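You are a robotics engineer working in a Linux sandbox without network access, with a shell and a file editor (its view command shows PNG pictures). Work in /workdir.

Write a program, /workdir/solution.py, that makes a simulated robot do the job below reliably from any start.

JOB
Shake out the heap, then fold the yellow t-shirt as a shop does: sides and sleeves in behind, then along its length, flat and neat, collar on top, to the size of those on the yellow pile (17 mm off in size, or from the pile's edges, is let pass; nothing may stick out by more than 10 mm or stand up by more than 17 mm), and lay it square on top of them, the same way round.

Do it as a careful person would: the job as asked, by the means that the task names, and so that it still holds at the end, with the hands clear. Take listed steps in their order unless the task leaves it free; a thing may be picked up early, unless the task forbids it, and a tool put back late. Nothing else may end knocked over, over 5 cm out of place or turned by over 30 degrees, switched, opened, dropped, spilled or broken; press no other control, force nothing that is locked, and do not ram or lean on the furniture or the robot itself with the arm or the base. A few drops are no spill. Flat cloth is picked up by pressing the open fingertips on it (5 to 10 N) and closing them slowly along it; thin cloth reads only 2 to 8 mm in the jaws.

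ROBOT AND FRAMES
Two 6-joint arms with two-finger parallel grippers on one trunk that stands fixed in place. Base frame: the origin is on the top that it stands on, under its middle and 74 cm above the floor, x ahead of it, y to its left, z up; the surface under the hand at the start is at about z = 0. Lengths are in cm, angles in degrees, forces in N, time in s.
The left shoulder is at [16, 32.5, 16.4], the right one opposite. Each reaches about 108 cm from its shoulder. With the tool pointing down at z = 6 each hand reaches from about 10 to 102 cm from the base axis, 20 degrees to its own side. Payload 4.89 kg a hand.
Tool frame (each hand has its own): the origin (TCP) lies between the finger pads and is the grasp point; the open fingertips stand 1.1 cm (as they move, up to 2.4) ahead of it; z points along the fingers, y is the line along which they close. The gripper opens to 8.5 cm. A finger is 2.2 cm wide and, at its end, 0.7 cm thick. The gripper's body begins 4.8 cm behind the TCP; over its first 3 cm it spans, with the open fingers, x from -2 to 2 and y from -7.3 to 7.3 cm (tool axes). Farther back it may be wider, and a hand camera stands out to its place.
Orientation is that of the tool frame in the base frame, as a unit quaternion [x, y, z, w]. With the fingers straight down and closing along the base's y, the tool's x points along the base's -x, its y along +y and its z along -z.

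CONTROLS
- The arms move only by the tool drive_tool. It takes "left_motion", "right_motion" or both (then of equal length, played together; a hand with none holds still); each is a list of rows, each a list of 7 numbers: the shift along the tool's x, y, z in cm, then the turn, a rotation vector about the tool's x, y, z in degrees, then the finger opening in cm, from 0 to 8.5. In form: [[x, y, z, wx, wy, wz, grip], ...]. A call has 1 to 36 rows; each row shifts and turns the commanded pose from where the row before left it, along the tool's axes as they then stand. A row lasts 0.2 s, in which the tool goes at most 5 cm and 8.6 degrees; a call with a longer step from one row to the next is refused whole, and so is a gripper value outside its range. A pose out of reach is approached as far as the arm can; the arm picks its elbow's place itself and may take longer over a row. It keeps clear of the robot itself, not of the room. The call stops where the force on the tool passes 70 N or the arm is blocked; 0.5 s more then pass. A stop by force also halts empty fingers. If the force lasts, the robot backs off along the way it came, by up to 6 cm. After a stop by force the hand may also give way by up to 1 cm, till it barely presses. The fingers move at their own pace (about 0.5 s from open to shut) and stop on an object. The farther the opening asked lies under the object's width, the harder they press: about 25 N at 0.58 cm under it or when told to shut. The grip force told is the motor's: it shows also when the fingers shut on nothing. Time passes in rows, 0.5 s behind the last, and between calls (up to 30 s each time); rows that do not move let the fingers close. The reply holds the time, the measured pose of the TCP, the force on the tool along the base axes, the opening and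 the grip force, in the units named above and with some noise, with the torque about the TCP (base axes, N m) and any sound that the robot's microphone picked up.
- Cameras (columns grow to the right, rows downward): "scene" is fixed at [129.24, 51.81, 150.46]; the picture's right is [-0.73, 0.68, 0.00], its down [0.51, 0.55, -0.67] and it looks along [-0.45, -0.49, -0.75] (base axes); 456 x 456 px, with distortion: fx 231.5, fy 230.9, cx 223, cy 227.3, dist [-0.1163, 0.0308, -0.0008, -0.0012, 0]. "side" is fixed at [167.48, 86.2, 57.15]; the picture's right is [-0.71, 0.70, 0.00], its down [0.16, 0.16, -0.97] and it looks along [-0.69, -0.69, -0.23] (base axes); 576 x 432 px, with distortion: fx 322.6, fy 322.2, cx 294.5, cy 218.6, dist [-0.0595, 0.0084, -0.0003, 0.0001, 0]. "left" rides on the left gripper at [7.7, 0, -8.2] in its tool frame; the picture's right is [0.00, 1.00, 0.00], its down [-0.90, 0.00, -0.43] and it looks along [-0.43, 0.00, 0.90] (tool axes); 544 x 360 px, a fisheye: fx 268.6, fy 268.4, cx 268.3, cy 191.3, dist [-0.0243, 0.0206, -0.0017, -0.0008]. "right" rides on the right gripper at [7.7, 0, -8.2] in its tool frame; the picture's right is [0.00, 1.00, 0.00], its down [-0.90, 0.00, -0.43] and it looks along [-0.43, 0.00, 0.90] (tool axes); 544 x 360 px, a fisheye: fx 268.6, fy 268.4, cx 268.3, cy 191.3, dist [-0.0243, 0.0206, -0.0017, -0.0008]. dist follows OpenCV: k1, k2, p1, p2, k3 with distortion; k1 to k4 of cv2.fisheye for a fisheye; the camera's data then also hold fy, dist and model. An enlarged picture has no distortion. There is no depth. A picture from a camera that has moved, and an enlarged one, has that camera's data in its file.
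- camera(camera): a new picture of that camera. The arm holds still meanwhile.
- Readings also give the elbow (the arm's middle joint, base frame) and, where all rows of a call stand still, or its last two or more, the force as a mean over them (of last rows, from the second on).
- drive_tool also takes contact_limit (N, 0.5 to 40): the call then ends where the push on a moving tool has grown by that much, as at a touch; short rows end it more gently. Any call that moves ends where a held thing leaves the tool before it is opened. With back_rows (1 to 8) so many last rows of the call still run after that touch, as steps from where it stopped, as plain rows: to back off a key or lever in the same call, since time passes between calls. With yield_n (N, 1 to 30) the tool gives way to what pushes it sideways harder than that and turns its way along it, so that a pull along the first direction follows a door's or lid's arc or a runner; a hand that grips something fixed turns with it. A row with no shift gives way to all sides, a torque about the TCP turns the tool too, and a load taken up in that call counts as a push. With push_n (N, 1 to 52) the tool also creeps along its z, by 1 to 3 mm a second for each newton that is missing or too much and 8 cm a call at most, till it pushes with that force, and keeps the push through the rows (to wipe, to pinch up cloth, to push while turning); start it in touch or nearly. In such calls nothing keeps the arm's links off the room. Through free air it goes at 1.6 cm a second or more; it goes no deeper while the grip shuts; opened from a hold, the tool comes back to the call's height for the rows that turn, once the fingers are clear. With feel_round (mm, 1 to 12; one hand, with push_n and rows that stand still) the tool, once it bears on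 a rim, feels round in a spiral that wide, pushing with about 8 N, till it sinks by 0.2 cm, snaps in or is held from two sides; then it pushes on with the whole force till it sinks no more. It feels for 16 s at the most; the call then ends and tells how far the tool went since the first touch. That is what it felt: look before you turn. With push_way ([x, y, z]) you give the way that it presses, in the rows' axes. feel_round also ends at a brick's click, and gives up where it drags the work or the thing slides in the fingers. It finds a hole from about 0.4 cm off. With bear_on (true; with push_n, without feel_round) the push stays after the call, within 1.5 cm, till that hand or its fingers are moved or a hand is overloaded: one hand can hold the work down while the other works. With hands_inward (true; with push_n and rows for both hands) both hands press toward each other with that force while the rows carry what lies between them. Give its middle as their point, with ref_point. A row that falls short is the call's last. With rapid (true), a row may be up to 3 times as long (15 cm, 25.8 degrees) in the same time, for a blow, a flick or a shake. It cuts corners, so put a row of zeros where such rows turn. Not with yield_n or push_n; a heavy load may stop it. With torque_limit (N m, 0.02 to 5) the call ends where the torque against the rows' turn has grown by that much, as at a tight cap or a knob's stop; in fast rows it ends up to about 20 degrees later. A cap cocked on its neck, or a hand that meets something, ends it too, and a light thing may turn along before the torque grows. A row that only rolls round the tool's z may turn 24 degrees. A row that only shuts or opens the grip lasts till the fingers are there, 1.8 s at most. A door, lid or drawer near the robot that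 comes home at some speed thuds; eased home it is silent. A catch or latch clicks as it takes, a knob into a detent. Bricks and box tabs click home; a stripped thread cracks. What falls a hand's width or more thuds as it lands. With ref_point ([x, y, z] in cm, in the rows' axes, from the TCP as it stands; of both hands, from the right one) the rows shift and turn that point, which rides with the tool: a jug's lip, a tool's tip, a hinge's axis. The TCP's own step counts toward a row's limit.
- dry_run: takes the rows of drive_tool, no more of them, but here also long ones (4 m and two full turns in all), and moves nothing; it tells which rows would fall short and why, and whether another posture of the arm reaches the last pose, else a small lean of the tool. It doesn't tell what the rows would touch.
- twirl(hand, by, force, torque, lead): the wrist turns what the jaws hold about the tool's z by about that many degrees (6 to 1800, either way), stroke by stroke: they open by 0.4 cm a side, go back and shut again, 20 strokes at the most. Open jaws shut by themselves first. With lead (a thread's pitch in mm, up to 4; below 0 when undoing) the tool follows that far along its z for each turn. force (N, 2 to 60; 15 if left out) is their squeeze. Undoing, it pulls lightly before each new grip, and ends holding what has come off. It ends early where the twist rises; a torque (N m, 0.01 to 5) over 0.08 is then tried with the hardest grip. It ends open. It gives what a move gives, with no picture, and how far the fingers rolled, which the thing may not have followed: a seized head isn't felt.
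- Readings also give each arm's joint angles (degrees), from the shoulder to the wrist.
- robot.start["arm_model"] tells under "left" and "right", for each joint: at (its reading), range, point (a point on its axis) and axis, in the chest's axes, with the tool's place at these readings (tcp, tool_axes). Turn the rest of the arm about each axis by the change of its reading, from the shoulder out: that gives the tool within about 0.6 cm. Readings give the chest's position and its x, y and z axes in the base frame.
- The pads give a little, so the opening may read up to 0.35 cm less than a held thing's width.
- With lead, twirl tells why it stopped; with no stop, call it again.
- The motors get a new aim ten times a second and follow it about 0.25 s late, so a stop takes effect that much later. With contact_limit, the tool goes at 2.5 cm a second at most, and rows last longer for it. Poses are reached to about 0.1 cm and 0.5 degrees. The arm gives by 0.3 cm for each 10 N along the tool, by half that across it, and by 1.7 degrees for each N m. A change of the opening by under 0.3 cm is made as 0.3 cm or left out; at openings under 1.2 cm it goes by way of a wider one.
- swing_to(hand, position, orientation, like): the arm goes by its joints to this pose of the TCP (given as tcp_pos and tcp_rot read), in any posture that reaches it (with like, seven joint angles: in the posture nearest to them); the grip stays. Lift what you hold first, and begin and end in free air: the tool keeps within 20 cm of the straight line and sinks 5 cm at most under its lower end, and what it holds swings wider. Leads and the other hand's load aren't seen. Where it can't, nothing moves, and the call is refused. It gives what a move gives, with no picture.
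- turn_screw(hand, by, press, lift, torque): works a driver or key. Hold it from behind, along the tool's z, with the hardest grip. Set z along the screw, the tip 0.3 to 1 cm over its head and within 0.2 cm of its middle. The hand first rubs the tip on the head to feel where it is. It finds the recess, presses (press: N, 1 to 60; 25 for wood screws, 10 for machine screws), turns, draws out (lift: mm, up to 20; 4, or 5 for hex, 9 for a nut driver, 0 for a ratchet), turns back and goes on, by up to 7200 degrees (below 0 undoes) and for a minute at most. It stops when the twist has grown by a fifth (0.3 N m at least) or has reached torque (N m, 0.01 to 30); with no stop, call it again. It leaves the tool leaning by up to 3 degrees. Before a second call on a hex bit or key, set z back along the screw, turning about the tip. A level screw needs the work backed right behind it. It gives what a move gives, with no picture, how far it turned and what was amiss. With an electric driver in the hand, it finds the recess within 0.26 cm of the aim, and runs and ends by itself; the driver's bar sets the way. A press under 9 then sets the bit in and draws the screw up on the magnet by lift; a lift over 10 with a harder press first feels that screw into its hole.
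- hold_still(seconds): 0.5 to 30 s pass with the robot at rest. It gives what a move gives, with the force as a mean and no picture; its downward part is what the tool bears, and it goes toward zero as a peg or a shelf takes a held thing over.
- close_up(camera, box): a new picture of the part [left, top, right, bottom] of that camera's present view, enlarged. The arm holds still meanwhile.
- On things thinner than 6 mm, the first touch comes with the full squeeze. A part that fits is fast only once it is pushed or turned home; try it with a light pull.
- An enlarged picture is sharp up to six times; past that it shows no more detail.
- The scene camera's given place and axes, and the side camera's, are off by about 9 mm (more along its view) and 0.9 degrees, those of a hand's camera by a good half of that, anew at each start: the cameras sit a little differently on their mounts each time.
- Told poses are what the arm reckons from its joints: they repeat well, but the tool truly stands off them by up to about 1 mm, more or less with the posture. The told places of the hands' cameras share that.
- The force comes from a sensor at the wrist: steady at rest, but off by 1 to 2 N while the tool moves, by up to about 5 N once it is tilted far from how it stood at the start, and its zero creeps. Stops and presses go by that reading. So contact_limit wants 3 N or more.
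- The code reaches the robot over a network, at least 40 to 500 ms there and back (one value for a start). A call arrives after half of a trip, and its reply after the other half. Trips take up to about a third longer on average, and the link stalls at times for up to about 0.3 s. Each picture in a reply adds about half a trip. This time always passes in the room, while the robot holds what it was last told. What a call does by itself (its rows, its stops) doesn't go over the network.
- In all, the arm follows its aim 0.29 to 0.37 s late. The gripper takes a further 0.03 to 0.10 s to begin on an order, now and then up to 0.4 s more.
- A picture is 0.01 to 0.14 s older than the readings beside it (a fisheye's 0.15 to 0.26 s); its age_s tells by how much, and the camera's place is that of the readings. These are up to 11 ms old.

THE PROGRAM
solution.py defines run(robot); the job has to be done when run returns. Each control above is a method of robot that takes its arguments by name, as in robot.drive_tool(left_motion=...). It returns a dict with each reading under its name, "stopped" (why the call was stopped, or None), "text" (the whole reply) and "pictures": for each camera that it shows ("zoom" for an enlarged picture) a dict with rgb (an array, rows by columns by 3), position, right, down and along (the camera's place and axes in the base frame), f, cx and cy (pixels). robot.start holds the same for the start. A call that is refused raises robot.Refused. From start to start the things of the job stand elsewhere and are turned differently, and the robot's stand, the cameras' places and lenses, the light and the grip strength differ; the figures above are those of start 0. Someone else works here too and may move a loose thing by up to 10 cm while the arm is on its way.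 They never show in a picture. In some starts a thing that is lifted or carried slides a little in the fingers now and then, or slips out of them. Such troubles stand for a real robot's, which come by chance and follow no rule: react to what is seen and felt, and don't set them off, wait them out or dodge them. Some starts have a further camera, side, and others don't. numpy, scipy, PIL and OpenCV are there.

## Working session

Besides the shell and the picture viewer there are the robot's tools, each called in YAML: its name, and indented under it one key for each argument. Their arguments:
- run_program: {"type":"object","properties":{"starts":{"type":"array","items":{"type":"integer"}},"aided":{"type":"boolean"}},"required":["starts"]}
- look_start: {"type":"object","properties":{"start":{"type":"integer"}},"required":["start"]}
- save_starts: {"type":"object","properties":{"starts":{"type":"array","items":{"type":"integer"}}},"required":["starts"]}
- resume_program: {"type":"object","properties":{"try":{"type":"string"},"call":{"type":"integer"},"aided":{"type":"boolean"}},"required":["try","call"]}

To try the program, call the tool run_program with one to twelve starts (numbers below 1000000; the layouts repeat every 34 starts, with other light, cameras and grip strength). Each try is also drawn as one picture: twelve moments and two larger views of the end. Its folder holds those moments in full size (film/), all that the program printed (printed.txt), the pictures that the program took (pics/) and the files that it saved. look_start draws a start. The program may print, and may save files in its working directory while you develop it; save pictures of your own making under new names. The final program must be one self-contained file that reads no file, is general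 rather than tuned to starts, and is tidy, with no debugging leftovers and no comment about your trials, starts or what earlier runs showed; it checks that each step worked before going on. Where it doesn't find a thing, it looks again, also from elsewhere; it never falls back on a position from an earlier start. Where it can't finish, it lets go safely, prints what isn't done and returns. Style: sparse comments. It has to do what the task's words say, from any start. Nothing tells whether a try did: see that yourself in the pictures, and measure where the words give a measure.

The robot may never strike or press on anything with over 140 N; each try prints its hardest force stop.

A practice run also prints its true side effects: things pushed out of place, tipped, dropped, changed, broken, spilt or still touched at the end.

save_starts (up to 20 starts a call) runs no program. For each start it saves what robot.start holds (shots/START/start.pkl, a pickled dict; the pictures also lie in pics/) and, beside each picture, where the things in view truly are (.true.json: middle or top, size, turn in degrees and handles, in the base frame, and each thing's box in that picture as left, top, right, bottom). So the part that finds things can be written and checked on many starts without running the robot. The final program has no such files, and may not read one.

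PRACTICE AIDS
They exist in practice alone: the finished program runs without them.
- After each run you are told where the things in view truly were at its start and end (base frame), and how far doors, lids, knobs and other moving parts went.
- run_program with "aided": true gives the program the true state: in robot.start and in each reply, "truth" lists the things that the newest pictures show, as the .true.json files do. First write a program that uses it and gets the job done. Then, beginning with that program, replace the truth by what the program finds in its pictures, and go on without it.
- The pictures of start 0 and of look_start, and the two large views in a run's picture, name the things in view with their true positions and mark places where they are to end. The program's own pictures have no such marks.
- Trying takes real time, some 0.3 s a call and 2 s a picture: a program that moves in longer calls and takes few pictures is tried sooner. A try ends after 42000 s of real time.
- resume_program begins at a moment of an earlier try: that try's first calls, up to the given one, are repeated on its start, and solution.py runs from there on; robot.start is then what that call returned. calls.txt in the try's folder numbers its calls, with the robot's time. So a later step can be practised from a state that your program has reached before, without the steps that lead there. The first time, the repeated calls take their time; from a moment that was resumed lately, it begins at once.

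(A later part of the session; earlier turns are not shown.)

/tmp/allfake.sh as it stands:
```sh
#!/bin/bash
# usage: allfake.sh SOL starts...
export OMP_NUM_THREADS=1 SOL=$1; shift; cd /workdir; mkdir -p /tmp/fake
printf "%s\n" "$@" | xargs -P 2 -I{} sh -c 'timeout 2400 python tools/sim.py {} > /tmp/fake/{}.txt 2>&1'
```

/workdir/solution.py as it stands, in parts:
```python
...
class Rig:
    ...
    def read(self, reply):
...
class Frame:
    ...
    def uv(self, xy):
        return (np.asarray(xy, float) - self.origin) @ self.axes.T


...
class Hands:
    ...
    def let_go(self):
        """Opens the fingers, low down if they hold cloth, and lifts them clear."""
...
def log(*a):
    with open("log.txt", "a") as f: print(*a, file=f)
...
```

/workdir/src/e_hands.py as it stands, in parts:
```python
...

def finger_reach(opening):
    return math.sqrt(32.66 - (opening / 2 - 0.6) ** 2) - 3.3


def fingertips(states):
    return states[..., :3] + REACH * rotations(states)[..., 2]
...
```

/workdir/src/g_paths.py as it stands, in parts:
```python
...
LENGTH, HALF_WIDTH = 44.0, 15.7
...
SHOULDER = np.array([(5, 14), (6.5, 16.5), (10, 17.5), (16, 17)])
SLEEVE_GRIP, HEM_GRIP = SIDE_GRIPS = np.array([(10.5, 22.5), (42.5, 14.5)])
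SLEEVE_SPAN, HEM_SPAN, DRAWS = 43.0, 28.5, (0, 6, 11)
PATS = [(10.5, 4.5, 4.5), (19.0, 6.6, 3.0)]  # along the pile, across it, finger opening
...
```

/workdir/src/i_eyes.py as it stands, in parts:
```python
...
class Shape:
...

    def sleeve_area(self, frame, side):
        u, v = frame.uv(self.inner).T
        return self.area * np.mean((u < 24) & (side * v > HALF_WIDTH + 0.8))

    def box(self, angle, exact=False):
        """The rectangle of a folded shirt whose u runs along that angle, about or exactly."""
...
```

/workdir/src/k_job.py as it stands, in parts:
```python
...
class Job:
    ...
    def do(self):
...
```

```bash
cd /workdir; cat src/k_job.py
```

```text
# ---------------------------------------------------------------- the job

STEPS = ["finding the shirt and the pile", "shaking the shirt out", "folding it", "laying it neatly on the pile"]
PATIENCE = 1600  # seconds after which nothing is begun anew
EDGE_LOSS = 0.5  # an outline comes out this much smaller than the cloth


class Job:
    def __init__(self, robot):
        self.rig = Rig(robot)
        self.eyes, self.hands = Eyes(self.rig), Hands(self.rig)
        self.done, self.layout = 0, None

    def has_time(self, needed=0):
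        return self.rig.reply["clock"] + needed < PATIENCE

    def find(self):
        """Surveys the table, and tells the pile from the heap."""
        for rise in (0, 5, -4):
            TAG[0] = "survey"  # dev
            try:
                views = self.eyes.survey(rise)
                table = MAP.fill(find_table(views))
                self.eyes.table = MAP.depth(table)
                yellow, others = find_things(views, table)
                yellow.sort(key=lambda mask: -mask.sum())
                centres = [MAP.points()[mask][:, :2].mean(0) for mask in yellow]
                log("yellow", [(c.round(1).tolist(), m.sum() / 4) for c, m in zip(centres, yellow)], "others", [(MAP.points()[m][:, :2].mean(0).round().tolist(), m.sum() / 4) for m in others])  # dev
                for k, centre in enumerate(centres if len(centres) > 1 else []):
                    pile = as_pile(self.look_at_pile(centre, 5.0), centre, self.eyes.table)
                    if pile:
                        self.scene = Scene(self.rig, table, others, pile)
                        self.place, self.radius = centres[k == 0], 22.0
                        return
            except Trouble as trouble:
                print("Looking again:", trouble)
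        raise Trouble("the heap and the yellow pile were not both found")

    def look_at_pile(self, centre, z):
        TAG[0] = "pile" if z == 5 else "final"  # dev
        return self.eyes.look(centre, z, 19.0, 38.0, 28.0)

    def follow_pile(self, shunned=False):
        """Measures the pile anew, which may have been moved."""
        old = self.scene.pile
        centre = old.centre
        for _ in range(3):
            views = self.look_at_pile(centre, 5.0)
            pile = as_pile(views, centre, self.eyes.table, shunned)
            if pile and abs(wrap(pile.angle - old.angle)) < 60 and max(abs(pile.length - old.length), abs(pile.width - old.width)) < 1.2:
                self.scene.set_pile(pile)
                if dist(pile.centre, old.centre) > 2:
                    self.layout = Layout(self.layout.planner)
                return
            centre = pile_shape(views, centre, old.top - 1.4, self.eyes.table, shunned).centre
        if dist(centre, old.centre) > 1.5:
            raise Trouble("the pile is no longer as it was")

    def see_shirt(self):
        """The shirt's outline, looked for farther around where it isn't wholly in view."""
        TAG[0] = "shirt"  # dev
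        pile, shape = self.scene.pile, None
        for wider in (0, 8, 20):
            radius = self.radius + wider
            views = self.eyes.look(self.place, 0.5, radius, min(60.0, 15 + 1.25 * radius), enlarged=wider < 20)
            for view in views:
                view.cover(np.array([at(corner, z) for corner in pile.corners(1.2) for z in (0.0, pile.top)]))
            try:
                shape = Shape(views, self.place, 0.5, self.eyes.table, np.any([~self.scene.table, *self.scene.others], axis=0))
            except Trouble:
                continue
            self.place = shape.centre
            log("shape", shape.centre.round(1), "area", round(shape.area), "cut", round(shape.cut, 3), "red", shape.reds)  # dev
            if shape.cut < 0.02 or wider:
                return shape
        if shape is None:
            raise Trouble("the shirt is not to be seen")
        return shape

    def expect(self, lay, behind):
        self.place, self.radius = lay.end - behind * lay.way, 31.0

    def spread(self):
        """Hangs the shirt by its tips, then by its hem, till it lies flat and face down; gives its outline and frame."""
        shunned, hem_lays, smooth = [], 0, False
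        while self.has_time():
            budget()  # dev
            shape, plan, ready = self.see_shirt(), NO_PLAN, False
            frame, miss = shape.hem(reach=10)
            log("hem", frame.origin.round(1), round(frame.angle, 1), "miss", round(miss, 2), "red side", shape.red_side(frame))  # dev
            if miss < 0.85:
                frame = shape.hem(reach=20, angles=[frame.angle])[0] if miss < 0.6 else frame
                face = -1 if shape.red_side(frame) * self.scene.pile.red_side > 0 else 1
                ready = miss < 0.6 and shape.lies_flat(frame) and self.layout.folding_cost(frame, 400) < 400
                if not (ready and smooth) and hem_lays < shape.hem_lays_worth(frame):
                    plan = self.by_the_hem(shape, frame, face)
            by_hem = plan is not NO_PLAN
            if ready and not by_hem:
                return shape, frame
            if not by_hem:
                plan = self.by_the_tips(shape, shunned)
            hem_lays, smooth, by_tips = hem_lays + 1 if by_hem else 0, False, plan.used.all() and not by_hem
            log("plan", "hem" if by_hem else "tips" if by_tips else "line", round(plan.cost, 1), plan.twists, "lay", plan.outcome.end.round(), round(bearing(plan.outcome.way)), plan.outcome.side, "pinch", plan["pinch"].round(1).tolist())  # dev
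            if self.hands.pinch(plan):
                self.expect(plan.outcome, 13 if by_tips else 20)
                plan.outcome.cost += 2 if by_hem else 8  # a lay that is needed again is then made elsewhere
                self.hands.lay_out(plan, by_hem)
                smooth, self.layout.missed = by_hem and face > 0, []
                shunned = fingertips(plan["lay"][-1])[:, :2] if by_tips else []
            else:
                self.layout.missed.append(fingertips(plan["pinch"][0])[:, :2])
                shunned = self.layout.missed[-1] if by_tips and not len(shunned) else []
        raise Trouble("the shirt does not come to lie flat")

    def by_the_hem(self, shape, frame, face):
        """Plans to hang the shirt by the corners of its hem, with one hand farther in if need be."""
        for insets in ((0, 0), (3, 0), (0, 3)):
            corners = [shape.hem_corner(frame, side, HALF_WIDTH - 1.5 - inset, 1.1) for side, inset in zip((1, -1), insets)]
            options = [(corners[::side], self.layout.folding[side * face]) for side in (1, -1)]
            plan = self.layout.spreading(options, 2.7, HEM_SPAN - sum(insets), FLIPS)
            if plan is not NO_PLAN:
                break
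        return plan

    def by_the_tips(self, shape, shunned):
        """Plans to hang the shirt by two tips that lie far apart and are not the shunned pair, or else by one tip."""
        def merit(pair):
            tips = np.array([tip for tip, _ in pair])
            aside = np.abs((tips - shunned[0]) @ perp(unit(shunned[1] - shunned[0]))).max() if len(shunned) else 0.0
            return dist(*tips) + 4 * (pair[0][1] + pair[1][1]) + 0.6 * aside

        corners = shape.corners()
        for (a, _), (b, _) in sorted(itertools.combinations(corners, 2), key=merit, reverse=True)[:12]:
            if not all(any(dist(tip, spot) < 6 for spot in shunned) for tip in (a, b)):
                tips = [shape.inside(tip, 1.3) for tip in (a, b)]
                plan = self.layout.spreading([(tips[::order], self.layout.opening) for order in (1, -1)], 3.0, SLEEVE_SPAN, TWISTS)
                if plan is not NO_PLAN:
                    return plan
        return self.layout.trailing([shape.inside(tip, 1.3) for tip, _ in corners], 0.0)

    def draw_sleeves_out(self, shape, frame):
        """Draws the shirt to one side and back: the sleeve that trails unrolls its cuff."""
        home, across, middle, miss = frame, self.layout.tug_reach(frame), np.array([LENGTH / 2, 0]), 0.0
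        tugs = [(np.sign(across), across), (-np.sign(across), 0)] if across else []
        log("sleeves", [round(shape.sleeve_area(frame, side)) for side in (1, -1)])  # dev
        for _ in range(4):
            if not tugs:
                break
            side, goal = tugs[0]
            along, aside = [-0.8, goal] - 0.85 * (home.uv(frame.xy(middle)) - middle)
            shift = np.clip([along, side * aside], [-2, 3], [1, 8]) * [1, side]
            plan = self.layout.tug(frame, shape.side_grips(frame, side), shift)
            if plan is NO_PLAN:
                break
            log("tug", shift.round(1), round(plan.cost, 1))  # dev
            if self.hands.pinch(plan):
                self.hands.move(plan["drag"], step=2.5)
                self.hands.release(plan)
                frame, tugs = Frame(frame.xy(shift + [0, side]), frame.angle), tugs[1:]
            self.place, self.radius = frame.xy(middle), 29.0
            shape = self.see_shirt()
            fitted, miss = shape.hem(reach=20, angles=[frame.angle])
            log("sleeves", [round(shape.sleeve_area(fitted, side)) for side in (1, -1)], fitted.origin.round(1), round(fitted.angle, 1), round(miss, 2), "expected", frame.origin.round(1), "off", (home.uv(fitted.xy(middle)) - middle).round(1))  # dev
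            frame = fitted if miss < 0.7 else frame
        if miss >= 0.7:
            raise Trouble("the shirt no longer lies flat")
        return shape, frame

    def fold_sides(self, shape, frame):
        """Folds one side in, then the other; gives the strip's rectangle."""
        width, halves = self.scene.pile.width, [HALF_WIDTH, HALF_WIDTH]
        half = crease_at(LENGTH - 6, width)
        for k, side in enumerate((1, -1)):
            for attempt in range(4):
                u, v = frame.uv(shape.rim).T
                out = side * v - crease_at(u, width)
                needed = [out[u < 22].max(initial=0) > 2.2, out[u > 30].max(initial=0) > 2.2]
                log("side", side, "frame", frame.origin.round(1), round(frame.angle, 1), "edge", shape.edge(frame, side, 2, 40)[::2].round(1), needed)  # dev
                if not any(needed):
                    break
                if attempt == 3:
                    raise Trouble("a side of the shirt stays out")
                self.place, self.radius = frame.xy((LENGTH / 2, 0)), 28.0
                self.fold_side(shape, frame, side, 1.5 + 0.6 * k, needed)
                shape = self.see_shirt()
                fits = [shape.hem([*halves[:k], reach, *halves[k + 1:]], angles=[frame.angle]) for reach in (half, HALF_WIDTH)]
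                frame, miss = min(fits, key=lambda fit: fit[1])
                log("refit", [round(fit[1], 2) for fit in fits])  # dev
                if miss > 1.0:
                    raise Trouble("the shirt has lost its shape")
            halves[k] = half
            frame = shape.squared(frame, [1, -1][:k + 1], width)
        strip = shape.box(frame.angle)
        log("strip", strip.origin.round(1), np.round([strip.angle, strip.length, strip.width, shape.jut(strip)], 1), (shape.edge(frame, 1, 4, 42) + shape.edge(frame, -1, 4, 42))[::2].round(1))  # dev
        if abs(strip.width + EDGE_LOSS - 2 * crease_at(LENGTH / 2, width)) > 1.4 or abs(strip.length - LENGTH) > 3:
            raise Trouble("the sides are not folded to size")
        return strip

    def fold_side(self, shape, frame, side, level, needed):
        """Folds in the sleeve, the hem's corner or both, as needed; a hand that isn't needed goes along higher up."""
        grips = np.where(np.array(needed)[:, None], shape.side_grips(frame, side), SIDE_GRIPS * [1, side])
        plan = self.layout.side_fold(frame, grips, level)
        if plan is NO_PLAN:
            raise Trouble("a side of the shirt is out of reach")
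        plan.used = np.where(frame.uv(plan["pinch"][0, :, :2])[:, 0] > 25, needed[1], needed[0])
        plan.states[:, ~plan.used, 2] += 6
        log("fold", grips.round(1).tolist(), round(plan.cost, 1), plan["pinch"].round(1).tolist(), plan["fold"][-1].round(1).tolist())  # dev
        if self.hands.pinch(plan):
            self.hands.move(plan["fold"], step=3.5)
            self.hands.release(plan)

    def see_folded(self, box, leeway=7.0):
        """The folded shirt's rectangle, which keeps its direction unless it seems turned by more than the leeway."""
        self.place, self.radius = box.centre, box.length / 2 + 9
        shape = self.see_shirt()
        turned = shape.box(box.angle)
        box = turned if turned.length > 27 or abs(turned.angle - box.angle) > leeway else shape.box(box.angle, exact=True)
        log("box", box.origin.round(1), np.round([box.angle, box.length, box.width, shape.jut(box), turned.angle], 1))  # dev
        return box

    @staticmethod
    def within_reach(plan_for, box, **options):
        """A plan for the folded shirt, with the hands farther in from its sides if need be."""
        plans = (plan_for(box.narrowed(by), **options) for by in (0.0, 1.0, -0.8, 2.5, 4.0))
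        return next((plan for plan in plans if plan is not NO_PLAN), NO_PLAN)

    def fold_hem(self, box):
        """Folds the strip's hem up to its collar; gives the folded shirt's rectangle."""
        pile = self.scene.pile
        for depth in (1.1, 2.4, 1.1, 3.0):
            plan = self.within_reach(self.layout.hem_fold, box, depth=depth)
            if plan is NO_PLAN:
                raise Trouble("the hem is out of reach")
            log("hem fold", round(plan.cost, 1), plan["pinch"].round(1).tolist(), plan["fold"][-1].round(1).tolist())  # dev
            if self.hands.pinch(plan):
                self.hands.move(plan["fold"], step=4)
                self.hands.release(plan)
                box = plan.outcome
                snap(self.rig, at(box.centre, 2), 17, "hemfold")  # dev
            box = self.see_folded(box)
            if box.length < LENGTH - 3:
                break
        if max(abs(box.length + EDGE_LOSS - pile.length), abs(box.width + EDGE_LOSS - pile.width)) > 1.5:
            raise Trouble("the shirt is not folded to size")
        return box

    def tow(self, box):
        plan = self.layout.towing(box)
        if plan is NO_PLAN:
            raise Trouble("the folded shirt is out of reach")
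        log("tow", round(plan.cost, 1), plan.outcome.origin.round(1), round(plan.outcome.angle, 1), plan["pinch"].round(1).tolist(), plan["drag"][-1].round(1).tolist())  # dev
        if not self.hands.pinch(plan, -box.axes[0], 0.45):
            return self.see_folded(box)
        self.hands.move(plan["drag"], step=2.0)
        self.hands.withdraw(plan)
        return self.see_folded(plan.outcome, 0.0)

    def stack(self, box):
        """Lifts the folded shirt and lays it on the pile."""
        self.follow_pile(MAP.fill(box.corners(1.5)))
        bites = [0.15, 0.45, 0.55]
        for _ in range(6):
            plan = self.within_reach(self.layout.placing, box)
            if plan is NO_PLAN:
                box = self.tow(box)
                continue
            log("stack", box.origin.round(1), np.round([box.angle, box.length, box.width], 1), round(plan.cost, 1), plan["pinch"].round(1).tolist(), plan["lay"][-1].round(1).tolist())  # dev
            if self.hands.pinch(plan, -box.axes[0], bites.pop() if bites else 0.15):
                return self.hands.lay_on_pile(plan, self.scene.pile.axes[0])
            box = self.see_folded(box)
        raise Trouble("the folded shirt cannot be picked up")

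    def flatten(self):
        for spot in PATS:
            truth_now(self.rig, "before pat %s" % (spot,))  # dev
            for plan in self.layout.patting(*spot):
                log("pat", spot, round(plan.cost, 1), plan.used)  # dev
                self.hands.pat(plan)

    def see_top(self):
        pile = self.scene.pile
        return Top(self.look_at_pile(pile.centre, pile.top + 2), pile, self.eyes.table)

    def set_down(self):
        """Lays out on the open table what hangs from a hand, and lets go."""
        hanging, plan = self.hands.holding() & (self.rig.state[:, 2] > 9), NO_PLAN
        if hanging.any() and self.layout:
            plan = self.layout.setting_down(hanging.argmax(), self.rig.state[hanging.argmax(), :2])
        if plan is NO_PLAN:
            return self.hands.let_go()
        log("set down", hanging, self.rig.state.round(1).tolist(), plan.outcome.end.round(), round(bearing(plan.outcome.way)))  # dev
        self.expect(plan.outcome, 20)
        self.hands.approach(plan)
        self.hands.lay_down(plan)

    def clear_pile(self):
        """Takes the shirt off the pile if it lies there."""
        for _ in range(4):
            top = self.see_top()
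            log("clear pile", top.covered)  # dev
            if top.covered < 0.3:
                return
            plan = self.layout.trailing(top.grips(), top.pile.top + 0.5)
            log("off the pile", round(plan.cost, 1), plan["pinch"].round(1).tolist(), plan.outcome.end.round())  # dev
            if self.hands.pinch(plan):
                self.expect(plan.outcome, 20)
                self.hands.lay_out(plan)
        raise Trouble("the shirt cannot be taken off the pile")

    def attempt(self):
        self.done = 1
        shape, frame = self.draw_sleeves_out(*self.spread())
        self.done = 2
        box = self.fold_hem(self.fold_sides(shape, frame))
        self.done = 3
        self.stack(box)
        self.flatten()
        top = self.see_top()
        snap(self.rig, at(self.scene.pile.centre, 7), 17, "end")  # dev
        keep("pilebox", vars(self.scene.pile))  # dev
        if not top.neat():
            raise Trouble("the shirt does not lie neatly on the pile")

    def do(self):
        self.find()
        self.layout = Layout(Planner(self.rig, self.scene))
        for tried in itertools.count():
            try:
                if tried:
                    self.radius = 31.0
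                    self.set_down()
                    self.clear_pile()
                return self.attempt()
            except Trouble as trouble:
                log("AGAIN", trouble)  # dev
                if tried == 7 or not self.has_time(350):
                    raise
                print("Beginning again:", trouble)


def run(robot):
    setup(robot)  # dev
    job = Job(robot)
    try:
        job.do()
    except Budget:  # dev
        log("BUDGET")  # dev
    except (Trouble, robot.Refused) as trouble:
        log("TROUBLE", trouble)  # dev
        print(f"Stopped: {trouble}. Not done: {', '.join(STEPS[job.done:])}.")
        try:
            job.set_down()
        except Trouble:
            job.hands.let_go()
```

```bash
sleep 200; cat /tmp/l28.txt /tmp/l32.txt; cat /workdir/tools/sim.py; head -50 /workdir/tools/fake.py
```

```text
== 28
layout False 300.0 {1: (np.float64(30.11771148538265), 6.0, 0.0), -1: (np.float64(24.956662530182513), 6.0, 0.0)} 
  folding {1: [([32.0, -7.0], -60, 1, 131.0), ([32.0, -2.0], -60, 1, 156.5), ([30.0, -1.0], -75, 1, 184.9), ([30.0, -4.0], -60, 1, 291.1)], -1: [([32.0, -7.0], -60, -1, 132.0), ([32.0, -2.0], -60, -1, 149.4), ([30.0, -1.0], -75, -1, 174.3), ([30.0, -4.0], -60, -1, 273.4)]} 
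  opening [([9.0, -1.0], -135, -1, 38.5), ([19.0, 31.0], 105, 1, 46.0), ([9.0, -1.0], -135, 1, 58.1), ([22.0, 29.0], 105, 1, 59.1), ([12.0, -3.0], -135, -1, 63.3), ([22.0, 34.0], 105, 1, 68.6), ([17.0, 29.0], 105, 1, 82.0), ([12.0, -3.0], -135, 1, 83.0), ([11.0, -2.0], -120, -1, 87.0), ([14.0, 1.0], -120, -1, 89.7)] 
  lines [([-24.0, 20.0], 180, 1, 0.3), ([-17.0, 20.0], 180, 1, 0.3), ([-32.0, 20.0], 180, 1, 0.3), ([34.0, 12.0], -15, 1, 0.8), ([19.0, 14.0], -15, 1, 0.8), ([27.0, 20.0], 0, 1, 0.9), ([32.0, -20.0], -90, 1, 1.1), ([32.0, 20.0], 90, 1, 1.1), ([-27.0, 36.0], 150, 1, 1.2), ([32.0, 12.0], 90, 1, 1.3)]
time 183.03921127319336
== 32
layout False 300.0 {1: (np.float64(26.96849935949716), 6.0, 0.0), -1: (np.float64(67.38254845223383), 3.0, 2.0)} 
  folding {1: [([30.0, -1.0], -75, 1, 150.7), ([27.0, -4.0], -75, 1, 219.4)], -1: [([30.0, -1.0], -75, -1, 140.5), ([27.0, -4.0], -75, -1, 205.2)]} 
  opening [([19.0, 31.0], 105, 1, 45.7), ([14.0, -2.0], -120, -1, 54.6), ([22.0, 29.0], 105, 1, 56.0), ([22.0, 34.0], 105, 1, 68.6), ([17.0, 29.0], 105, 1, 80.9), ([14.0, -2.0], -120, 1, 95.5), ([-1.0, 41.0], 135, -1, 114.2), ([12.0, -3.0], -135, -1, 118.5), ([22.0, 29.0], 105, -1, 133.3), ([22.0, 24.0], 90, 1, 134.4)] 
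  lines [([-24.0, 20.0], 180, 1, 0.3), ([-32.0, 20.0], 180, 1, 0.3), ([-17.0, 20.0], 180, 1, 0.5), ([34.0, 12.0], -15, 1, 0.8), ([19.0, 14.0], -15, 1, 0.8), ([27.0, 20.0], 0, 1, 0.9), ([-27.0, 36.0], 150, 1, 1.2), ([24.0, 6.0], -30, 1, 1.5), ([34.0, 12.0], -15, 1, 3.9), ([24.0, 6.0], -30, 1, 4.3)]
time 177.62807893753052
"""kinematic fake with a crude renderer"""
import pickle,sys,os,json,glob,time,traceback
G={}; exec(compile(open(os.environ.get("SOL","/workdir/solution.py")).read(),'/workdir/solution.py','exec'),G); globals().update({k:v for k,v in G.items() if not k.startswith('__')})
G['keep']=lambda n,o:pickle.dump(o,open('/tmp/noway_%d.pkl'%(time.time()%1e6),'wb')) if n=='noway' else None
VERB=os.environ.get('V','1')
G['log']=lambda *a:print(*a) if VERB!='0' else None
G['say']=(lambda *a:None) if VERB!='2' else G['say']
ld=lambda f:pickle.load(open(f,'rb'))
TB=ld('/tmp/TB.pkl');TH=ld('/tmp/TH.pkl')
rng=np.random.default_rng(1)
NO=cv2.GaussianBlur(rng.normal(0,1,(1024,1024)).astype('f4'),(0,0),1.5); NO/=NO.std()
BIG=cv2.GaussianBlur(rng.normal(0,1,(1024,1024)).astype('f4'),(0,0),9); BIG/=BIG.std()
def tex(T,xy,cell=0.12): return cv2.remap(T,((xy/cell)%1023).astype('f4'),None,cv2.INTER_LINEAR)
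HANDSET={28:dict(centre=[4.5,-20,4],yaw=-90),32:dict(centre=[10.5,-21,4],yaw=-108)}
def truth(s):
    T={'pile':HANDSET[s]} if s in HANDSET else {}
    for f in glob.glob(f'/workdir/shots/{s}/pics/*.true.json'):
        for t in json.load(open(f))['things']:
            if t['name']=='yellow t-shirt': T['shirt']=t
            if t['name']=='folded yellow t-shirt' and t['centre'][2]>3: T['pile']=t
    return T
SURVEYS=[0,1,2,9,12,15,17,18,20,27,28,32]
UG=Grid((20,0),40,0.1)
class Fake:
    Refused=RuntimeError
    def __init__(s,i):
        s.start=ld(f'/workdir/shots/{i}/start.pkl'); s.cur=dict(s.start); T=truth(i); s.arms={h:Arm(s.start,h) for h in HANDS}
        c=np.array(T['shirt']['centre'][:2]); k=min(SURVEYS,key=lambda k:dist(truth(k)['shirt']['centre'][:2],c))
        s.table=MAP.fill(TB[k]); s.others=np.any([s.table&False]+list(TH[k][1]),0)
        s.pile=Frame(np.array(T['pile']['centre'][:2]),T['pile']['yaw']+270)
        oc=np.array(T['shirt']['own_corners'])[2:,:2]; m=oc.mean(0); s.frame=Frame(m,bearing(oc[0]-oc[1])); d=dist(*oc)/2+1
        s.poly=np.array([(d,0),(4,7),(-4,7),(-d,0),(-4,-7),(4,-7)]); s.kind='heap'; s.face=(-1)**i; s.print=None
        s.P={h:np.array(s.start[h+'_tcp_pos'],float) for h in HANDS}; s.R={h:Rotation.from_quat(s.start[h+'_tcp_rot']).as_matrix() for h in HANDS}
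        s.g={h:8.5 for h in HANDS}; s.held={h:False for h in HANDS}; s.trail=[]; s.awake=0; s.minroom=99; s.slips=int(os.environ.get('SLIP',0)); s.bad=int(os.environ.get('BAD',0)); s.off=0
    def ground(s,h): return (7 if s.kind=='done' else 4.5)*(abs(s.pile.uv(s.P[h][:2]+2.4*s.R[h][:2,2]))<[11,9]).all()*(s.kind=='done' and not any(s.held.values()))
    def tips(s): return np.array([s.P[h]+2.4*s.R[h][:,2] for h in HANDS])
    def drive_tool(s,**kw):
        s.cur=dict(s.cur,stopped=None,text=''); n=max(len(kw.get(h+'_motion',[])) for h in HANDS); assert 0<n<=36
        for k in range(n):
            was=any(s.held.values())
            if was: s.who=[i for i,h in enumerate(HANDS) if s.held[h]]
            if all(s.held.values()) and s.tips()[0,2]>40 and s.slips:
                s.slips-=1; s.held['right']=False; s.lost=True; print('   FAKE slip'); s.cur['stopped']='the thing left the tool'; break
            for h in HANDS:
                if h+'_motion' not in kw: continue
                r=kw[h+'_motion'][k]; m=3 if kw.get('rapid') else 1
                assert np.linalg.norm(r[:3])<=5*m and np.linalg.norm(r[3:6])<=8.6*m and 0<=r[6]<=8.5,r
                s.P[h]=s.P[h]+s.R[h]@np.array(r[:3]); s.R[h]=s.R[h]@Rotation.from_rotvec(r[3:6],degrees=True).as_matrix()
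                if r[6]==0 and s.g[h]>0: s.held[h]=s.tips()[HANDS.index(h),2]<2+s.ground(h); s.pinched=s.tips()[:,:2]; s.trail=[]
                if r[6]>0: s.held[h]=False
                s.g[h]=r[6]
            sol=[s.arms[h].solve(s.P[h],s.R[h]) for h in HANDS]; s.minroom=min(s.minroom,sol[0][2],sol[1][2],arms_gap(sol[0][1],sol[1][1]))
            if was: s.trail.append(s.tips()[:,:2]); s.awake+=.2
            if was and not any(s.held.values()): s.released()
            if kw.get('contact_limit')==4:
                span={'heap':43,'line':43,'rect':29.5,'flat':29.5}.get(s.kind,30); t=s.tips(); over=dist(*t)-span
                if over>0:
                    for h,sg in zip(HANDS,(-1,1)): s.P[h]=s.P[h]+sg*over/2*unit(t[0]-t[1])
                    s.cur['stopped']='touch'; break
        for h in HANDS:
            R=s.R[h]; low=s.P[h][2]+2.38*R[2,2]-1.1*abs(R[2,0]); F=max(0,0.3+s.ground(h)*(not s.trail)-low)*33; j=s.arms[h].solve(s.P[h],R)[0]
            s.cur.update({h+'_tcp_pos':np.round(s.P[h]+[0,0,.03*F],2).tolist(),h+'_tcp_rot':list(Rotation.from_matrix(R).as_quat()),h+'_width':(0.75 if s.kind=='fold3' else 0.3) if s.held[h] else s.g[h],h+'_joint angles':[j[0],j[1],0,*j[2:]],h+'_wrist_force':[0,0,round(F,1)]})
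        s.cur['clock']+=n*.2+.7
        return s.cur
    def released(s):
        s._released(); s.trail=[]
    def _released(s):
        if len(s.who)==1 and len(s.trail)>3:
            t=np.array(s.trail)[:,s.who[0]]
            if s.kind=='fold3':
                rear=t[0]-17*s.frame.axes[0]
                for p in t: rear=p+17*unit(rear-p)
                way=unit(t[-1]-rear); s.frame=Frame(t[-1]-19*way,bearing(way)); return print('   FAKE towed',s.frame.origin.round(1),round(s.frame.angle,1))
            way=unit(t[-1]-t[-6]); s.frame=Frame(t[-1]-40*way,bearing(way)); s.kind="line"; s.print=None
            s.poly=np.array([(21.5,0),(12,4),(-15,7),(-24,0),(-15,-6),(10,-5)])+[20,0]; return print('   FAKE line',s.frame.origin.round(1),round(s.frame.angle,1))
        if s.kind=='flat' and s.trail and s.frame.uv(s.pinched)[:,0].min()<30:
            a,b=s.frame.uv(s.pinched),s.frame.uv(s.trail[-1]); d=(b-a)[:,1].mean()
            if d*a[0,1]>0: s.frame=Frame(s.frame.xy((0,d+1.2*np.sign(d))),s.frame.angle); return print('   FAKE tugged',d.round(1))
        if len(s.trail)<9: return print('   (let go)')
        L,R=s.trail[-1]; mid=(L+R)/2; way=unit(perp(L-R)); way*=np.sign(way@(mid-np.mean(s.trail[-6],0)))
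        if s.kind in('heap','line') or s.kind=='rect' and not (s.frame.uv(s.pinched)[:,0]>30).all():
            s.frame=Frame(mid+10*way,bearing(-way)); s.kind='rect'; H=[(11,0),(11,22.5),(14,21),(19,16),(44,16)]
            s.poly=np.array(H+[(u,-v) for u,v in H[::-1]]); s.print=(13,19,-s.face)
        elif s.kind in('rect','flat') and (s.frame.uv(s.pinched)[:,0]>30).all():
            sg=np.sign(s.frame.uv(s.pinched[0])[1]); s.frame=Frame(mid-41.7*way,bearing(way)); s.face*=sg*np.sign(s.frame.uv(L)[1])
            s.poly=OUTLINE.copy(); s.kind='flat'; s.print=(11,20,1) if s.face<0 else None
        elif s.kind in('flat','fold1'):
            a,b=s.frame.uv(s.pinched),s.frame.uv(s.trail[-1]); sg=np.sign(a[0,1]); cr=(sg*(a[:,1]+b[:,1])/2-1.25+.55).mean()
            m=UG.fill(s.poly)&(sg*UG.points()[...,1]<cr); s.poly=UG.outline(m)[::3]; s.kind={'flat':'fold1','fold1':'fold2'}[s.kind]
        elif s.kind=='fold2' and s.frame.uv(s.pinched)[0,0]>35: s.frame=Frame(s.frame.xy((max(0,s.frame.uv(np.array(s.trail)[:,0])[:,0].max()-s.frame.uv(s.pinched)[0,0]),0)),s.frame.angle); s.poly=UG.outline(UG.fill(s.poly)&(UG.points()[...,0]<22.5))[::3]; s.kind='fold3'
        elif s.kind in('fold2','fold3'): s.kind='done'; s.poly=s.poly*0; s.off=3.0*(s.bad>0); s.bad-=1; print('   placed at',s.pile.uv(s.trail[-1]).round(1).tolist())
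        else: print('   ?? unexpected release',s.kind)
        print('   FAKE ->',s.kind,s.frame.origin.round(1),round(s.frame.angle,1),'face',s.face)
    def hold_still(s,seconds): s.cur=dict(s.cur); s.cur['clock']+=seconds; return s.cur
    def render(s,pic,shape):
        v=View(dict(pic,rgb=np.zeros((*shape,3),'u1'))); rays=v.rays(np.stack(np.meshgrid(np.arange(shape[1]),np.arange(shape[0])),-1))
        hit=lambda z:(v.place+rays*((z-v.place[2])/np.minimum(rays[...,2:],-1e-3)))[...,:2]
        xy=hit(0); im=np.array([90,80,70.])*(1+.1*tex(BIG,hit(-74),.5))[...,None]
        on=MAP.sample(s.table,xy)>.5; im[on]=(np.array([170,155,135.])*(1+.02*tex(NO,xy)+.035*tex(BIG,xy,.2))[...,None])[on]
        on=MAP.sample(s.others,xy)>.5; im[on]=(np.array([150,160,170.])*(1+.3*np.sign(tex(NO,xy,.5)))[...,None])[on]
        def cloth(uv,on,pr):
            im[on]=(np.array([200,160,65.])*(1+.05*tex(NO,uv))[...,None])[on]
            if pr:
                p=on&(uv[...,0]>pr[0])&(uv[...,0]<pr[1])&(abs(uv[...,1])<6); chk=(1+.4*np.sign(np.sin(uv[...,0]*4)*np.sin(uv[...,1]*4)))[...,None]
                im[p]=(np.array([110,110,125.])*chk)[p]; p&=abs(uv[...,1]-1.6*pr[2])<1.2; im[p]=(np.array([170,90,70.])*chk)[p]
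        if s.kind!='done':
            uv=s.frame.uv(hit(.4)); cloth(uv,UG.sample(UG.fill(s.poly),uv)>.5,s.print)
        if s.kind=='heap':
            for z in (2,4,6,8): uv=s.frame.uv(hit(z)); cloth(uv+z*7,np.linalg.norm(uv,axis=-1)<7.5-.6*z,None)
        top=7 if s.kind=='done' else 4
        for z in range(1,top+1): uv=s.pile.uv(hit(z+.4))-[-1.3*(z==7),s.off*(z>4)]*np.array([1,1]); cloth(uv,(abs(uv-[1.3*(z==7),0])<[10.95,8.95]).all(-1),(1,8,1) if z==top else None)
        return dict(pic,rgb=np.clip(im,0,255).astype('u1'))
    def pic(s,h):
        R=s.R[h]; return dict(s.start['pictures'][h],position=s.P[h]+R@[7.7,0,-8.2],right=R[:,1],down=R@[-.902,0,-.431],along=R@[-.431,0,.902])
    def camera(s,camera): return {'pictures':{camera:s.render(s.pic(camera),(360,544))}}
    def close_up(s,camera,box):
        p=s.pic(camera); v=View(p); q=v.rays([box[:2],box[2:],(box[0],box[3]),(box[2],box[1])])@v.axes.T; q=q[:,:2]/q[:,2:]; lo,hi=q.min(0),q.max(0); f=540/(hi-lo).max()
        p=dict(p,f=f,fy=f,cx=-lo[0]*f,cy=-lo[1]*f,model=None); return {'pictures':{'zoom':s.render(p,tuple(((hi-lo)*f).astype(int)[::-1]))}}
if __name__=='__main__':
    os.makedirs('/tmp/fk',exist_ok=True); os.chdir('/tmp/fk')
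    for i in sys.argv[1:]:
        print('== start',i); t=time.time(); f=Fake(int(i))
        try: G['run'](f)
        except Exception: traceback.print_exc()
        print('== end',i,f.kind,'clock %.0f awake %.0f minroom %.1f cpu %.0f'%(f.cur['clock'],f.awake,f.minroom,time.time()-t),flush=True)
import pickle,numpy as np,sys,os
from scipy.spatial.transform import Rotation
class Fake:
    Refused=RuntimeError
    def __init__(s,i,g):
        s.start=pickle.load(open(f'/workdir/shots/{i}/start.pkl','rb')); s.cur={k:v for k,v in s.start.items()}; s.g=g
        import json
        s.start['truth']=json.load(open(f'/workdir/shots/{i}/pics/000_scene.true.json'))['things']
        s.arms={h:g['Arm'](s.start,h) for h in('left','right')}; s.calls=0
    def drive_tool(s,**kw):
        s.cur=dict(s.cur); n=0; s.calls+=1
        for h in('left','right'):
            rows=kw.get(h+'_motion')
            if not rows: continue
            n=len(rows); assert n<=36
            p=np.array(s.cur[h+'_tcp_pos'],float);R=Rotation.from_quat(s.cur[h+'_tcp_rot']).as_matrix(); k=3 if kw.get('rapid') else 1
            for r in rows:
                assert np.linalg.norm(r[:3])<=5*k and np.linalg.norm(r[3:6])<=8.6*k and 0<=r[6]<=8.5,r
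                p=p+R@np.array(r[:3]);R=R@Rotation.from_rotvec(r[3:6],degrees=True).as_matrix()
            j=s.arms[h].solve(p,R)[0]
            s.cur.update({h+'_tcp_pos':list(np.round(p,2).tolist()),h+'_tcp_rot':list(Rotation.from_matrix(R).as_quat()),h+'_width':max(0.4,rows[-1][6]),h+'_joint angles':[j[0],j[1],0,*j[2:]]})
        s.cur['clock']+=n*.2+.7
        return s.cur
    def hold_still(s,seconds): s.cur=dict(s.cur); s.cur['clock']+=seconds; return s.cur
    def dry_run(s,**kw): return {'text':''}
    def camera(s,camera): return {'pictures':s.start['pictures'],'truth':s.start['truth']}
    def close_up(s,camera,box): return {'pictures':{'zoom':s.start['pictures'][camera]},'truth':s.start['truth']}
if __name__=='__main__':
    g={}; exec(open('/workdir/solution.py').read(),g); os.makedirs('/tmp/fk',exist_ok=True); os.chdir('/tmp/fk')
    for i in sys.argv[1:]: print('== start',i); g['run'](Fake(int(i),g))
```

```bash
cd /workdir; cp -r src old/src020pre; python - <<'E'
import re
p='src/k_job.py'; s=open(p).read()
s=s.replace('''        self.done, self.layout = 0, None

''','''        self.done, self.layout = 0, None
        self.faults = (Trouble, robot.Refused, ValueError, IndexError, cv2.error)  # the last ones: an outline that fits nothing

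''',1)
s=s.replace('''            except Trouble as trouble:
                print("Looking again:", trouble)''','''            except self.faults as trouble:
                print("Looking again:", trouble)''',1)
s=s.replace('''            except Trouble as trouble:
                log("AGAIN", trouble)  # dev''','''            except self.faults as trouble:
                log("AGAIN", trouble)  # dev''',1)
s=s.replace('''    except (Trouble, robot.Refused) as trouble:''','''    except job.faults as trouble:''',1)
s=s.replace('''        except Trouble:
            job.hands.let_go()''','''        except job.faults:
            job.hands.let_go()''',1)
s=s.replace('''        job.do()
''','''        job.do()
        print("The shirt lies folded on the pile.")
''',1)
open(p,'w').write(s)
E
cat > tools/tidy.sh <<'E'
#!/bin/bash
cd /workdir; cat $(ls src/[a-y]_*.py) | grep -v '# dev$' > ${1:-solution.py}
E
chmod +x tools/tidy.sh; tools/tidy.sh; python -m py_compile solution.py && wc solution.py; grep -nE '\b(log|say|keep|snap|tell|truth_now|budget|setup)\(|TAG|\.reds|truth|\bdev\b|pickle|open\(' solution.py; grep -n '#' solution.py; python -m pyflakes solution.py 2>&1 | head; awk 'length>150' solution.py | wc -l; awk 'length>140' solution.py | wc -l; tail -35 solution.py
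```

```text
  2050  12633 104390 solution.py
446:    return np.log(rgb.astype(np.float32).mean(-1) + 12)
733:    red, green, blue = np.moveaxis(np.log(cv2.GaussianBlur(rgb, (0, 0), 0.8).astype(np.float32) + 8), -1, 0)
51:# ---------------------------------------------------------------- arm geometry
133:# ---------------------------------------------------------------- motion
313:# ---------------------------------------------------------------- pictures
491:# ---------------------------------------------------------------- planning for two hands that hold cloth
522:        self.flaring = 0.0  # the cost of tipping a wrist toward the other one, which swings held cloth outward
686:# ---------------------------------------------------------------- the table and what lies on it
826:# ---------------------------------------------------------------- the shirt and the ways it is handled
834:PATS = [(10.5, 4.5, 4.5), (19.0, 6.6, 3.0)]  # along the pile, across it, finger opening
835:LOPSIDED = 0.7  # the folded shirt hangs this much toward one side
987:# ---------------------------------------------------------------- choosing where to work
1277:# ---------------------------------------------------------------- looking
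1564:# ---------------------------------------------------------------- carrying out plans
1727:# ---------------------------------------------------------------- the job
1730:PATIENCE = 1600  # seconds after which nothing is begun anew
1731:EDGE_LOSS = 0.5  # an outline comes out this much smaller than the cloth
1739:        self.faults = (Trouble, robot.Refused, ValueError, IndexError, cv2.error)  # the last ones: an outline that fits nothing
1825:                plan.outcome.cost += 2 if by_hem else 8  # a lay that is needed again is then made elsewhere
python3.13: No module named pyflakes
2
4
        box = self.fold_hem(self.fold_sides(shape, frame))
        self.done = 3
        self.stack(box)
        self.flatten()
        top = self.see_top()
        if not top.neat():
            raise Trouble("the shirt does not lie neatly on the pile")

    def do(self):
        self.find()
        self.layout = Layout(Planner(self.rig, self.scene))
        for tried in itertools.count():
            try:
                if tried:
                    self.radius = 31.0
                    self.set_down()
                    self.clear_pile()
                return self.attempt()
            except self.faults as trouble:
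                if tried == 7 or not self.has_time(350):
                    raise
                print("Beginning again:", trouble)


def run(robot):
    job = Job(robot)
    try:
        job.do()
        print("The shirt lies folded on the pile.")
    except job.faults as trouble:
        print(f"Stopped: {trouble}. Not done: {', '.join(STEPS[job.done:])}.")
        try:
            job.set_down()
        except job.faults:
            job.hands.let_go()
```

```bash
cd /workdir; python - <<'E'
import ast,builtins,symtable,collections,re
src=open('solution.py').read(); tree=ast.parse(src)
top=symtable.symtable(src,'s','exec')
glob={s.get_name() for s in top.get_symbols() if s.is_assigned() or s.is_imported() or s.is_namespace()}
def walk(t):
    for s in t.get_symbols():
        if s.is_global() and s.is_referenced() and s.get_name() not in glob and not hasattr(builtins,s.get_name()): print('undefined',t.get_name(),s.get_name())
    for c in t.get_children(): walk(c)
walk(top)
words=collections.Counter(re.findall(r'[A-Za-z_]\w*',src))
for n in ast.walk(tree):
    if isinstance(n,(ast.FunctionDef,ast.ClassDef)) and words[n.name]<2: print('unused def',n.name)
for g in glob:
    if words[g]<2: print('unused global',g)
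st=collections.Counter(); ld=collections.Counter()
for n in ast.walk(tree):
    if isinstance(n,ast.Attribute): (st if isinstance(n.ctx,ast.Store) else ld)[n.attr]+=1
print('stored, never read',[a for a in st if not ld[a]])
for f in ast.walk(tree):
    if isinstance(f,ast.FunctionDef):
        names=[(n.id,type(n.ctx).__name__) for n in ast.walk(f) if isinstance(n,ast.Name)]
        un={a for a,c in names if c=='Store'}|{a.arg for a in f.args.args}
        un-={a for a,c in names if c=='Load'}|{'_','self'}
        if un: print('unused local',f.name,un)
E
```

```text
unused def finger_reach
unused def __getitem__
unused def sleeve_area
unused global finger_reach
unused global SLEEVE_GRIP
stored, never read []
```

```bash
cd /workdir; python - <<'E'
p='src/e_hands.py'; s=open(p).read()
s=s.replace('''def finger_reach(opening):
    return math.sqrt(32.66 - (opening / 2 - 0.6) ** 2) - 3.3


''',''); open(p,'w').write(s)
p='src/i_eyes.py'; s=open(p).read()
s=s.replace('''    def sleeve_area(self, frame, side):
        u, v = frame.uv(self.inner).T
        return self.area * np.mean((u < 24) & (side * v > HALF_WIDTH + 0.8))

''',''); open(p,'w').write(s)
p='src/k_job.py'; s=open(p).read()
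s=''.join(l for l in s.splitlines(True) if 'sleeve_area' not in l); open(p,'w').write(s)
p='src/g_paths.py'; s=open(p).read()
s=s.replace('SLEEVE_GRIP, HEM_GRIP = SIDE_GRIPS = np.array([(10.5, 22.5), (42.5, 14.5)])\n','SIDE_GRIPS = np.array([(10.5, 22.5), (42.5, 14.5)])  # the sleeve\'s tip and the hem\'s corner\nHEM_GRIP = SIDE_GRIPS[1]\n'); open(p,'w').write(s)
E
tools/tidy.sh; python -m py_compile solution.py; cp solution.py /tmp/t20.py; time /tmp/allfake.sh /tmp/t20.py 0 2 13 9; tail -n 30 /tmp/fake/{0,2,13,9}.txt
```

```text
==> /tmp/fake/0.txt <==
== start 0
   FAKE -> rect [40.4 31. ] -105.0 face 1
   FAKE -> flat [23.3 -4.2] 30.0 face 1.0
   FAKE tugged -7.0
   FAKE tugged 6.9
   FAKE -> fold1 [23.3 -4.3] 30.0 face 1.0
   FAKE -> fold2 [23.3 -4.3] 30.0 face 1.0
   FAKE -> fold3 [23.3 -4.3] 30.0 face 1.0
   placed at [[8.2, -6.5], [8.2, 6.8]]
   FAKE -> done [23.3 -4.3] 30.0 face 1.0
The shirt lies folded on the pile.
== end 0 done clock 249 awake 43 minroom 3.2 cpu 135

==> /tmp/fake/2.txt <==
== start 2
   FAKE -> rect [ 31.7 -30.9] 75.0 face 1
   FAKE -> flat [15. -5.] 0.0 face 1.0
   FAKE tugged -4.5
   FAKE tugged 4.8
   FAKE -> fold1 [15.  -4.7] 0.0 face 1.0
   FAKE -> fold2 [15.  -4.7] 0.0 face 1.0
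   FAKE -> fold3 [15.  -4.7] 0.0 face 1.0
   placed at [[8.2, -6.5], [8.3, 6.6]]
   FAKE -> done [15.  -4.7] 0.0 face 1.0
The shirt lies folded on the pile.
== end 2 done clock 245 awake 41 minroom 3.8 cpu 137

==> /tmp/fake/13.txt <==
== start 13
   FAKE -> rect [1.6 5.8] -15.0 face -1
   FAKE -> flat [55.   2.5] -180.0 face 1.0
   FAKE -> flat [55.   2.7] 180.0 face 1.0
   FAKE tugged 7.0
   FAKE tugged -7.0
   FAKE -> fold1 [55.   2.7] 180.0 face 1.0
   FAKE -> fold2 [55.   2.7] 180.0 face 1.0
   FAKE -> fold3 [55.   2.7] 180.0 face 1.0
   placed at [[8.1, 6.9], [8.1, -6.3]]
   FAKE -> done [55.   2.7] 180.0 face 1.0
The shirt lies folded on the pile.
== end 13 done clock 278 awake 51 minroom 2.8 cpu 135

==> /tmp/fake/9.txt <==
== start 9
   FAKE -> rect [14.  40.2] -60.0 face -1
   FAKE -> flat [22.5 -5. ] 0.0 face 1.0
   FAKE -> flat [18.3  5.9] -15.0 face 1.0
   FAKE tugged -7.0
   FAKE tugged 7.0
   FAKE -> fold1 [18.3  5.9] -15.0 face 1.0
   FAKE -> fold2 [18.3  5.9] -15.0 face 1.0
   FAKE -> fold3 [18.3  5.9] -15.0 face 1.0
   placed at [[8.2, -6.4], [8.2, 6.8]]
   FAKE -> done [18.3  5.9] -15.0 face 1.0
The shirt lies folded on the pile.
== end 9 done clock 283 awake 51 minroom 3.9 cpu 152
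real	4m50.878s
user	7m25.030s
sys	0m4.223s
```

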